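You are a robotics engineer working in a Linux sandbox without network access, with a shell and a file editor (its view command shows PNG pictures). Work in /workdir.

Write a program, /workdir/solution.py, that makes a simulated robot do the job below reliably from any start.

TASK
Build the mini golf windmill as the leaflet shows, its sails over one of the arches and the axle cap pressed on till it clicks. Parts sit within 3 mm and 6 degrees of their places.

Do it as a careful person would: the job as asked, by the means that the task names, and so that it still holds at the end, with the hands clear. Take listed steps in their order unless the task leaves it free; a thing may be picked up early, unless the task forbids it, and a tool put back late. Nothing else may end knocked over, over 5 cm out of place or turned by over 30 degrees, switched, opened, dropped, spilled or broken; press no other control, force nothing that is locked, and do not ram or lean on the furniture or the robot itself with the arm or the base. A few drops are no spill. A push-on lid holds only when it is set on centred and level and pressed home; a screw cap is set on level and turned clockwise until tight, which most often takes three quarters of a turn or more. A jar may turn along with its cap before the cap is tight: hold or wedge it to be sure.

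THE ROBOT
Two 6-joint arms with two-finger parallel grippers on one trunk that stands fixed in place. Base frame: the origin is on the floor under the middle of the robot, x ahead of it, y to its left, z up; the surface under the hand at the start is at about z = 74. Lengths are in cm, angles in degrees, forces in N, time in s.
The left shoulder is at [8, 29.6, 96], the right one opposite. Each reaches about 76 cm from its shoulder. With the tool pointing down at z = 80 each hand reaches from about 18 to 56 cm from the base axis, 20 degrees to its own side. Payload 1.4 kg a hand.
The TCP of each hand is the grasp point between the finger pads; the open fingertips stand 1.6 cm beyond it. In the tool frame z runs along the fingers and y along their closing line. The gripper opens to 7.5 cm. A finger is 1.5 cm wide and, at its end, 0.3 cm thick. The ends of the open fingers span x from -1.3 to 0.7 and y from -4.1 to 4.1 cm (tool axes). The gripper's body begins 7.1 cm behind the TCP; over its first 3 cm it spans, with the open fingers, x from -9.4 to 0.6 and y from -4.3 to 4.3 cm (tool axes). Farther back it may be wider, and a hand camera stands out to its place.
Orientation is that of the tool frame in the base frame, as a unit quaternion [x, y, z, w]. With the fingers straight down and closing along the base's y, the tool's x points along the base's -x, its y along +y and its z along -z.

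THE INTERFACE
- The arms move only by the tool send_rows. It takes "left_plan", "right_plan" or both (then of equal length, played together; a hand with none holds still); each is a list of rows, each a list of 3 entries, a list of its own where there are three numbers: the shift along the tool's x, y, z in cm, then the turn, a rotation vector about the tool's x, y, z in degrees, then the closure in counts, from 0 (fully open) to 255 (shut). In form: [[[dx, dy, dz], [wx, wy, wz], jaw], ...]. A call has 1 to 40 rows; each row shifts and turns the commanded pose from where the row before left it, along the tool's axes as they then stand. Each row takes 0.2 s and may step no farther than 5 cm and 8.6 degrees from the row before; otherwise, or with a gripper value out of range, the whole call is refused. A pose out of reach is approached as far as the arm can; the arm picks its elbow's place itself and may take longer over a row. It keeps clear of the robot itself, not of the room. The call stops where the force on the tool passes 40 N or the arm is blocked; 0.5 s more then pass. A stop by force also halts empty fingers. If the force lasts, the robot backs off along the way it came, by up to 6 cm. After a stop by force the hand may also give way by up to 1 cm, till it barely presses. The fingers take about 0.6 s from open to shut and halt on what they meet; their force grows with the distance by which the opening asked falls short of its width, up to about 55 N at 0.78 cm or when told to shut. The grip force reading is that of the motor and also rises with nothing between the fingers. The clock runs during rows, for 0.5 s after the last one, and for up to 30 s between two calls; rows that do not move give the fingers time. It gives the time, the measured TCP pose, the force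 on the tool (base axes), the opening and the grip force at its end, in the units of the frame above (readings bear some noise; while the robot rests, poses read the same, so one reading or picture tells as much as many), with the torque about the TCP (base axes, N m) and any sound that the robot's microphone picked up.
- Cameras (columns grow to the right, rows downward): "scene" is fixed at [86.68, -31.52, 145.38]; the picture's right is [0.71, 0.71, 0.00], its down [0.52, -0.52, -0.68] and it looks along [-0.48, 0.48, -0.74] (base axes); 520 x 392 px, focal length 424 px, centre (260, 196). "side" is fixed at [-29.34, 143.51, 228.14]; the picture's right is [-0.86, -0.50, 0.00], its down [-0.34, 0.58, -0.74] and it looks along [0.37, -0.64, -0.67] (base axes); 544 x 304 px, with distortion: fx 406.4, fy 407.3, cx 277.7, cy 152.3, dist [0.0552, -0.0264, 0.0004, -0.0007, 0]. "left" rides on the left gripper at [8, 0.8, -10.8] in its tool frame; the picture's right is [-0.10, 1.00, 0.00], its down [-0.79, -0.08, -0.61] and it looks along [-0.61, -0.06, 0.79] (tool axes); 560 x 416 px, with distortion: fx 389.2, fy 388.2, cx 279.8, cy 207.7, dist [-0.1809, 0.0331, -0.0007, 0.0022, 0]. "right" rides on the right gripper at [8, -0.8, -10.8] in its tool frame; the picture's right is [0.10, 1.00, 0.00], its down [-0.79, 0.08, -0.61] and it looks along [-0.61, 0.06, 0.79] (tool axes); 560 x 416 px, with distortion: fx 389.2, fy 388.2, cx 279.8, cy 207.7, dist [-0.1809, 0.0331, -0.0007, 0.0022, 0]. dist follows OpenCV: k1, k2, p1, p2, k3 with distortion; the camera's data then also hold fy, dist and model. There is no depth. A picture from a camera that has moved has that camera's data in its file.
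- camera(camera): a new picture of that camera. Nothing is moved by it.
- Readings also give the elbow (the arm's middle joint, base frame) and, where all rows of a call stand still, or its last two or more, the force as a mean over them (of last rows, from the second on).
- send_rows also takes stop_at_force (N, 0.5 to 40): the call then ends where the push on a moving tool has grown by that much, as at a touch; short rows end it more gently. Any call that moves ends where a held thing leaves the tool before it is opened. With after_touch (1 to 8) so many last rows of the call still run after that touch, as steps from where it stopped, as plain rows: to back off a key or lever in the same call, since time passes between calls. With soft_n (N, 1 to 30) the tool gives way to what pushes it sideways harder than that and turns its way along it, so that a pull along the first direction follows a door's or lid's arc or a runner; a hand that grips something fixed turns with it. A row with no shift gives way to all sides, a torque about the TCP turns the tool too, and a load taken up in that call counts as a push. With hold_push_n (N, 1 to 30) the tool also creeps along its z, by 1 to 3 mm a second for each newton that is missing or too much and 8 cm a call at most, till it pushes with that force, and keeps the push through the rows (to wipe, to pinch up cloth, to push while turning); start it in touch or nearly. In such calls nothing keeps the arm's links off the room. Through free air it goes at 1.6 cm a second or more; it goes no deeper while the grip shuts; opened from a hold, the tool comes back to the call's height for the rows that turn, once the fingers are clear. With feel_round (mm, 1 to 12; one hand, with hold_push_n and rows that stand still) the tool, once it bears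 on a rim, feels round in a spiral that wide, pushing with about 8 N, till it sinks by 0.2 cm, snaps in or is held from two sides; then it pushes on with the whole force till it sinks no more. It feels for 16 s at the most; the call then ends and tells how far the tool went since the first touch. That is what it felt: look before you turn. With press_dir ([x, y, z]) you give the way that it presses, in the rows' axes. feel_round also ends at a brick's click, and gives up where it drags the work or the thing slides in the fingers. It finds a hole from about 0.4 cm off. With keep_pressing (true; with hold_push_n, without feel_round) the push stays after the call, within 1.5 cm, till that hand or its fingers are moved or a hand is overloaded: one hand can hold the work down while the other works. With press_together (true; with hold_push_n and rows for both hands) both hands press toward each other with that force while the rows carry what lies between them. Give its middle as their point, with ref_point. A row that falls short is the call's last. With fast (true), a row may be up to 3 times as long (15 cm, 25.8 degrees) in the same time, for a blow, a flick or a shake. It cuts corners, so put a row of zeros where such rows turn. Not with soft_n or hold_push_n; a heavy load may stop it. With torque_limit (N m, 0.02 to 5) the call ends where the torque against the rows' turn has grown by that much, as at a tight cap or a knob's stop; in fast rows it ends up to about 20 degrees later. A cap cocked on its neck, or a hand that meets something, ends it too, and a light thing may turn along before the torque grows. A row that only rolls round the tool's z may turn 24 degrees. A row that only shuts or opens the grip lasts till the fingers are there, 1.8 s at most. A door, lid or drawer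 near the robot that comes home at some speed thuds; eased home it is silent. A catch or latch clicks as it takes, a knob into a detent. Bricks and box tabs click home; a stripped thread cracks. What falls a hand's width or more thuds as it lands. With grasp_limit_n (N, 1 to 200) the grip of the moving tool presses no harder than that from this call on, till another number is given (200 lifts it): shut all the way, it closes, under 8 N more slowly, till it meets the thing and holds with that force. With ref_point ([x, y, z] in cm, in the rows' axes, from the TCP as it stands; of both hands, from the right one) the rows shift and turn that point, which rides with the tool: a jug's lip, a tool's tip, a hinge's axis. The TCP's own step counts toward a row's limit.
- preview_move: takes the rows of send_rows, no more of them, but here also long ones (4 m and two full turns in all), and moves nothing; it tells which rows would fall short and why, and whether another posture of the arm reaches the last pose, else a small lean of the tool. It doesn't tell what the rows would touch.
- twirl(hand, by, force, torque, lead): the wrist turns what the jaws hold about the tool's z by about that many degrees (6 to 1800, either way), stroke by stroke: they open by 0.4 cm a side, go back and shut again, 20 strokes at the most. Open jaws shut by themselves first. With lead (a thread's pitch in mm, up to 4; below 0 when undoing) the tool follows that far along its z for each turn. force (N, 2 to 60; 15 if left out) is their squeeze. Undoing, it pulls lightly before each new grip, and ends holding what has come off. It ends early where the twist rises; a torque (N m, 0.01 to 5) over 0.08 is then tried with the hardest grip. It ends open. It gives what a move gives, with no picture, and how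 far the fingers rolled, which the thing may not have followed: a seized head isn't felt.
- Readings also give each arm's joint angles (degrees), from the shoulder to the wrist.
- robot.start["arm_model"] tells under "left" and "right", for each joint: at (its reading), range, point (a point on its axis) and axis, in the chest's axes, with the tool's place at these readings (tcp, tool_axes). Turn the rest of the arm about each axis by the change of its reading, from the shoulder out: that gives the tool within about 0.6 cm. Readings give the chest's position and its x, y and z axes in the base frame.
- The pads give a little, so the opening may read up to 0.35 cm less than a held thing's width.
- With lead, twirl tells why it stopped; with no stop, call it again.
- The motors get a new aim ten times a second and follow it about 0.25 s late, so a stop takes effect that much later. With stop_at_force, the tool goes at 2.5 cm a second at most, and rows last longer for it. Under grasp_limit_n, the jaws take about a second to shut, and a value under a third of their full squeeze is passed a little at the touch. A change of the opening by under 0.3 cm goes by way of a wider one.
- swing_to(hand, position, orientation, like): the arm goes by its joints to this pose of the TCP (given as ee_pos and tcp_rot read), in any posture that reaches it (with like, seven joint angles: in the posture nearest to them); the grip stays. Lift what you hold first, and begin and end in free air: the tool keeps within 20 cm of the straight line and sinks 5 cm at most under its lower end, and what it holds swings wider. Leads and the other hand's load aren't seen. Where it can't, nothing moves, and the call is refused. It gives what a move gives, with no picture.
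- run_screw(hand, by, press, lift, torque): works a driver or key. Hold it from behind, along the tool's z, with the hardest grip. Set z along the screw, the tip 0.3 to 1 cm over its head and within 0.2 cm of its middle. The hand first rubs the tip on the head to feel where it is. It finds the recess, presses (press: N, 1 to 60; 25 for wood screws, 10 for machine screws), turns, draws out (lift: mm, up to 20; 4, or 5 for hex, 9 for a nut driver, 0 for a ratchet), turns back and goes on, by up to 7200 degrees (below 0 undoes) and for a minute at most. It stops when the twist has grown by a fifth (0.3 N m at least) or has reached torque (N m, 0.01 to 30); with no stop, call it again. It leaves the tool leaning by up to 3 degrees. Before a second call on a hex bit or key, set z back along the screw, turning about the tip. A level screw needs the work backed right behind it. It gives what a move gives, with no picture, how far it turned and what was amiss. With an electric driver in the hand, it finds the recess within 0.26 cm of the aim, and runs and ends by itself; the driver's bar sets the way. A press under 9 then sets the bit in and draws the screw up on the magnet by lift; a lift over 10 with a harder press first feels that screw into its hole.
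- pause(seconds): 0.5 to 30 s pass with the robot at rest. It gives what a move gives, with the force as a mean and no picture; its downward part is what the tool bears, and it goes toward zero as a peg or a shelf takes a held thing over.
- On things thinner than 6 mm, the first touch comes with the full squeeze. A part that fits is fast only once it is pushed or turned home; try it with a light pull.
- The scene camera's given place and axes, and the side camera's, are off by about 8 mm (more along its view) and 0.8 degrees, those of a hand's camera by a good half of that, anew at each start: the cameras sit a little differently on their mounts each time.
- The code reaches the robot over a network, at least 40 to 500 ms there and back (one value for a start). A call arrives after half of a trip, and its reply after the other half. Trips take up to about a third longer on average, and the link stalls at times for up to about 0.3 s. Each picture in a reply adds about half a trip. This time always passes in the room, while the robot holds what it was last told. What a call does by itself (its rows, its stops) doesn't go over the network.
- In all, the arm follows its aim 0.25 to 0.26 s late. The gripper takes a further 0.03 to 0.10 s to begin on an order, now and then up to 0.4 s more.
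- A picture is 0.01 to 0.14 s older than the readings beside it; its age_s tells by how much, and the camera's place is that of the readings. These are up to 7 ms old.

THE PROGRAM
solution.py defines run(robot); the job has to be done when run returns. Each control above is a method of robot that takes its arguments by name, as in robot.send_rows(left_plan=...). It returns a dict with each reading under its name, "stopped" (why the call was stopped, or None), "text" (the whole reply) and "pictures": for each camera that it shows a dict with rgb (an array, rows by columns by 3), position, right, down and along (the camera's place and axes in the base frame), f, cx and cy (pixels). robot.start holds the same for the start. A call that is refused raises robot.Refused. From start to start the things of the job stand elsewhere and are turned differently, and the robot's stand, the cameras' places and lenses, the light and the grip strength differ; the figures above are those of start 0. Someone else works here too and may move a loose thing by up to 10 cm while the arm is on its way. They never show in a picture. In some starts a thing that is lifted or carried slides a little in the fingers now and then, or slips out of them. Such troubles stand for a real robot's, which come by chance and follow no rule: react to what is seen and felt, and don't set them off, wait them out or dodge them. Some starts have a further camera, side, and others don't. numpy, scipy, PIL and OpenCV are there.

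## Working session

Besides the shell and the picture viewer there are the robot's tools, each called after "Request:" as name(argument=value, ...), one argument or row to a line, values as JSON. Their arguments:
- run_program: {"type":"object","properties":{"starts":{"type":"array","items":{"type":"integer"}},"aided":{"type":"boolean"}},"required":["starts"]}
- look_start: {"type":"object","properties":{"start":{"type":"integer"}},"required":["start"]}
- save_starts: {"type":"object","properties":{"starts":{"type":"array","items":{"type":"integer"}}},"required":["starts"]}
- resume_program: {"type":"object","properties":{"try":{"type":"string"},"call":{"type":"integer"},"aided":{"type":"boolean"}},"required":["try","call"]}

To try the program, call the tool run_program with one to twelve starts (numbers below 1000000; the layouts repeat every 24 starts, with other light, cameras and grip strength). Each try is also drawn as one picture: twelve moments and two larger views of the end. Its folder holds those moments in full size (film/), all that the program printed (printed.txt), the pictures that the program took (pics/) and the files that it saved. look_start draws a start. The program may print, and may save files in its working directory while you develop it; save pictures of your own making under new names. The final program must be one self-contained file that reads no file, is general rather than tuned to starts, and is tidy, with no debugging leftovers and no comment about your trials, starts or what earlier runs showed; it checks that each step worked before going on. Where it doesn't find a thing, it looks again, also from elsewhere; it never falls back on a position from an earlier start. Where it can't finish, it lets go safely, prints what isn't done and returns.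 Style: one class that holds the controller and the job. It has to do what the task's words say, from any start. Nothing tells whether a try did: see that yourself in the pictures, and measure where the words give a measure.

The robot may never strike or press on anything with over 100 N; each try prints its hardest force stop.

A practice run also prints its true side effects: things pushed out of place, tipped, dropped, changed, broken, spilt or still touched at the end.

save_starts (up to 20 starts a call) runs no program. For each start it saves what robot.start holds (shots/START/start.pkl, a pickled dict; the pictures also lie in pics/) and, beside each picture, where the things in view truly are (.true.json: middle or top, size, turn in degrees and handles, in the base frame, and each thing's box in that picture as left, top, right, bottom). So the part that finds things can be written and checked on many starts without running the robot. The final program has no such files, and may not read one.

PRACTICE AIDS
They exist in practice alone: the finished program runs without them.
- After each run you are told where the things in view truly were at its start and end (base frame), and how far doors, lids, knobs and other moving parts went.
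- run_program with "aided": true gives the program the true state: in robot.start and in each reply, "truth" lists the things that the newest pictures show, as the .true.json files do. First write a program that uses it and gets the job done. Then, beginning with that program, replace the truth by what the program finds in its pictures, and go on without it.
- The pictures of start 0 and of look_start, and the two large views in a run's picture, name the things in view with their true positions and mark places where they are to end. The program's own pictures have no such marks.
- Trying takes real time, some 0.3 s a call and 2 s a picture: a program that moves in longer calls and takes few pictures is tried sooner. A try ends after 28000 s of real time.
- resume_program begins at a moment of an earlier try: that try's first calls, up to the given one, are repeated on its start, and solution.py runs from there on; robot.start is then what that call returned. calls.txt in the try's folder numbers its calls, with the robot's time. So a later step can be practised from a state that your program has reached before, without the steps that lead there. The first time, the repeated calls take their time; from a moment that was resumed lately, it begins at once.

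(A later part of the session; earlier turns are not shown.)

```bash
        thing.expected = edges.weight @ own[:, i]
        thing.share = found @ own[:, i] / (thing.expected + 1e-6)


def resemblance(view, shape, R, spots, margin):
    """How much the picture looks like the shape, turned by R, at each of the spots: 0 to 1."""
    scores = np.zeros(len(spots))
    tiles = np.floor(spots[:, :2] / 16) @ [1, 100]
    for tile in np.unique(tiles):
        here = np.flatnonzero(tiles == tile)
        T = pose(spots[here].mean(0), R)
        points, _, sideways, colours, lengths, _ = outline_of(shape, T, view.T[:3, 3])
        local, eye = apply(inv(T), points), apply(inv(T), view.T[:3, 3])
        weight = lengths * norm(sideways, axis=1)
        for solid in shape.solids:
            weight = weight * ~hides(solid, local, eye)
        count = int(np.clip(weight.sum() / 4, 32, 120))
        i = np.searchsorted(weight.cumsum(), (np.arange(count) + 0.5) / count * weight.sum())
        pairs = (points[i] - T[:3, 3])[:, None] + unit(sideways[i])[:, None] * [[-margin], [margin]]
        pixels = project(view, spots[here, None, None] + pairs)
        tones = sample(view.tones, pixels)
        contrast = (tones[:, :, 0] - tones[:, :, 1]) ** 2 @ [3, 3, 1]
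        alike = (likeness(tones, colours[i]) * shows(view, pixels)).prod(2)
        scores[here] = (alike * contrast / (contrast + 0.05)).mean(1)
    return scores


EOF
cat > dev.py <<'EOF'
import pickle,glob,time,sys,os
for f in sorted(glob.glob('/workdir/src/*.py')): exec(compile(open(f).read(),f,'exec'))
from mont import grid,pic
from show import load,truth,getb
np.set_printoptions(precision=2,suppress=True,linewidth=170)
def rgb_of(v): return np.clip(v.level**2-20,0,255)
def draw(v,bodies,sc=2,crop=None,others=(),gain=1.,pad=12):
    im=cv2.resize(np.clip(rgb_of(v)[...,::-1]*gain,0,255).astype(np.uint8),None,fx=sc,fy=sc,interpolation=cv2.INTER_CUBIC)
    e=find_edges(v,list(bodies),others,3); a,s=match(e.offset,e.strength,np.zeros(len(e.points)),1.5)
    for p,k in zip(e.pixels,s):
        cv2.circle(im,tuple((((p+.5)*sc-.5)*16).astype(int)),14 if sc>1.2 else 8,(0,255,0) if k>.15 else (255,0,255),-1,cv2.LINE_AA,4)
    if isinstance(crop,str):
        if len(e.pixels): lo=np.maximum(e.pixels.min(0)-pad,0);hi=e.pixels.max(0)+pad; crop=[*lo,*hi]
        else: crop=None
    if crop is not None: c=np.maximum(np.array(crop)*sc,0).astype(int); im=im[c[1]:c[3],c[0]:c[2]]
    return im[::-1,::-1].copy() if v.size[0]==560 else im
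def around(v,p,r):
    c=project(v,np.array(p,float));k=r*v.focal[0]/norm(p-v.T[:3,3]);return [*(c-k),*(c+k)],k
def zoom(v,bodies,p,r,size=400,**kw):
    cr,k=around(v,np.array(p,float),r);im=draw(v,bodies,min(size/2/k,8),cr,**kw)
    return im if im.size else np.zeros((10,10,3),np.uint8)
def rectify(v,o,u,w,ur,wr,res=40):
    a=np.arange(ur[0],ur[1],1/res);b=np.arange(wr[1],wr[0],-1/res)
    P=np.array(o,float)+a[None,:,None]*u+b[:,None,None]*w
    im=np.clip(sample(rgb_of(v),project(v,P))*1.4,0,255).astype(np.uint8)[...,::-1].copy()
    for i in range(int(np.ceil(ur[0])),int(ur[1])+1):
        for j in range(int(np.ceil(wr[0])),int(wr[1])+1):
            cv2.circle(im,(round((i-ur[0])*res),round((wr[1]-j)*res)),3 if i==0 and j==0 else 1,(255,255,0),-1)
    return im
def dg(d): return np.r_[d[:3],np.degrees(d[3:])]
EOF
cat > t1.py <<'EOF'
exec(open('dev.py').read())
for n in (9,7,12):
    O,st=pickle.load(open(f'runs/005_start{n}/start.pkl','rb'));L=pickle.load(open(f'runs/005_start{n}/log.pkl','rb'))
    for h in('left','right'):
        a=make_arm(st,h);E=[];F=[];D=[]
        sg=-a.side;scale=DEGREE*np.array([sg,1,1,1,sg,sg])
        for tag,hh,qs,r in L:
            if hh!=h: continue
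            T=pose(r[h+'_ee_pos'],Rotation.from_quat(r[h+'_tcp_rot']).as_matrix())
            q=solve(a,inv(a.chest)@T);qr=(np.array(r[h+'_joint angles'])[JOINTS]-[0,0,0,0,90,0])*scale
            E.append(np.r_[(q-qr)/DEGREE,dg(gap(tool_at(a,q),T))])
            F.append(jacobian(a,q,T[:3,3]).T@np.r_[np.array(r[h+'_wrist_force'])/100,r[h+'_torque']]);D.append((qs[-1]-[0,0,0,0,90,0])*scale-q)
        E=np.array(E);F=np.array(F);D=np.array(D)
        print(n,h,np.abs(E).max(0),'k',(F*D).sum(0)/(D*D).sum(0),'r',np.array([np.corrcoef(F[:,i],D[:,i])[0,1] for i in range(6)]))
print(a.links,a.limits/DEGREE,a.told_mount)
ims=[]
for n in (9,7):
    st=load(n);v=make_view('scene',st['pictures']['scene'],0)
    im=cv2.resize(st['pictures']['scene']['rgb'][...,::-1],None,fx=1.5,fy=1.5)
    for h in('left','right'):
        a=make_arm(st,h);H=arm_hulls(a,a.motors,7.5)
        uv=np.stack(np.meshgrid(np.arange(520),np.arange(392)),-1).reshape(-1,2)
        P=apply(v.T,np.c_[(uv-v.centre)/v.focal,np.ones(len(uv))]*300)
        m=cv2.resize(screened(P,v.T[:3,3],H).reshape(392,520).astype(np.uint8),None,fx=1.5,fy=1.5)
        cv2.drawContours(im,cv2.findContours(m,cv2.RETR_LIST,cv2.CHAIN_APPROX_NONE)[0],-1,(0,255,0),1)
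    ims.append(im[:450,(100 if n==9 else 330):(550 if n==9 else 780)])
grid(ims,2,'v/a.png')
EOF
python3 t1.py
```

```text
9 left [0.14 0.14 0.31 0.23 0.13 0.16 0.   0.   0.   0.   0.   0.  ] k [-34.26  24.21 -84.    55.72   2.2   -6.5 ] r [-0.33  0.43 -0.51  0.83  0.19 -0.74]
9 right [0.1  0.16 0.25 0.2  0.18 0.12 0.   0.   0.   0.   0.   0.  ] k [ -6.56  20.56 -64.22  41.33   0.73  -2.73] r [-0.24  0.3  -0.42  0.64  0.07 -0.41]
7 left [0.12 0.13 0.29 0.24 0.13 0.13 0.   0.   0.   0.   0.   0.  ] k [-27.53  39.78 -90.23  61.65   0.23  -5.14] r [-0.22  0.43 -0.42  0.67  0.03 -0.65]
7 right [0.13 0.12 0.24 0.21 0.16 0.16 0.   0.   0.   0.   0.   0.  ] k [ -1.02  17.76 -66.42  56.24  -0.01  -3.41] r [-0.05  0.43 -0.44  0.71 -0.01 -0.48]
12 left [0.17 0.13 0.16 0.15 0.15 0.17 0.   0.   0.   0.   0.   0.  ] k [-16.7   38.38 -77.22  26.96   7.68  -3.67] r [-0.38  0.62 -0.49  0.51  0.63 -0.52]
12 right [0.09 0.13 0.18 0.15 0.11 0.15 0.   0.   0.   0.   0.   0.  ] k [-21.37  16.38 -33.03  39.73   3.4   -5.84] r [-0.45  0.38 -0.18  0.64  0.32 -0.73]
[[  6.   -30.     0.  ]
 [  2.     0.     0.  ]
 [ -0.     0.    26.4 ]
 [ -6.01  -0.    24.5 ]
 [  0.    -0.     7.4 ]
 [  0.     0.     0.  ]
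 [  4.4    0.    16.63]] [[-148.  -88.    2.  -88.  -88. -118.]
 [ 173.  118.  175.   88.   88.  118.]] [[  0.1   -0.79  -0.61   8.13]
 [  1.     0.08   0.06  -0.72]
 [  0.    -0.61   0.79 -10.77]
 [  0.     0.     0.     1.  ]]
```

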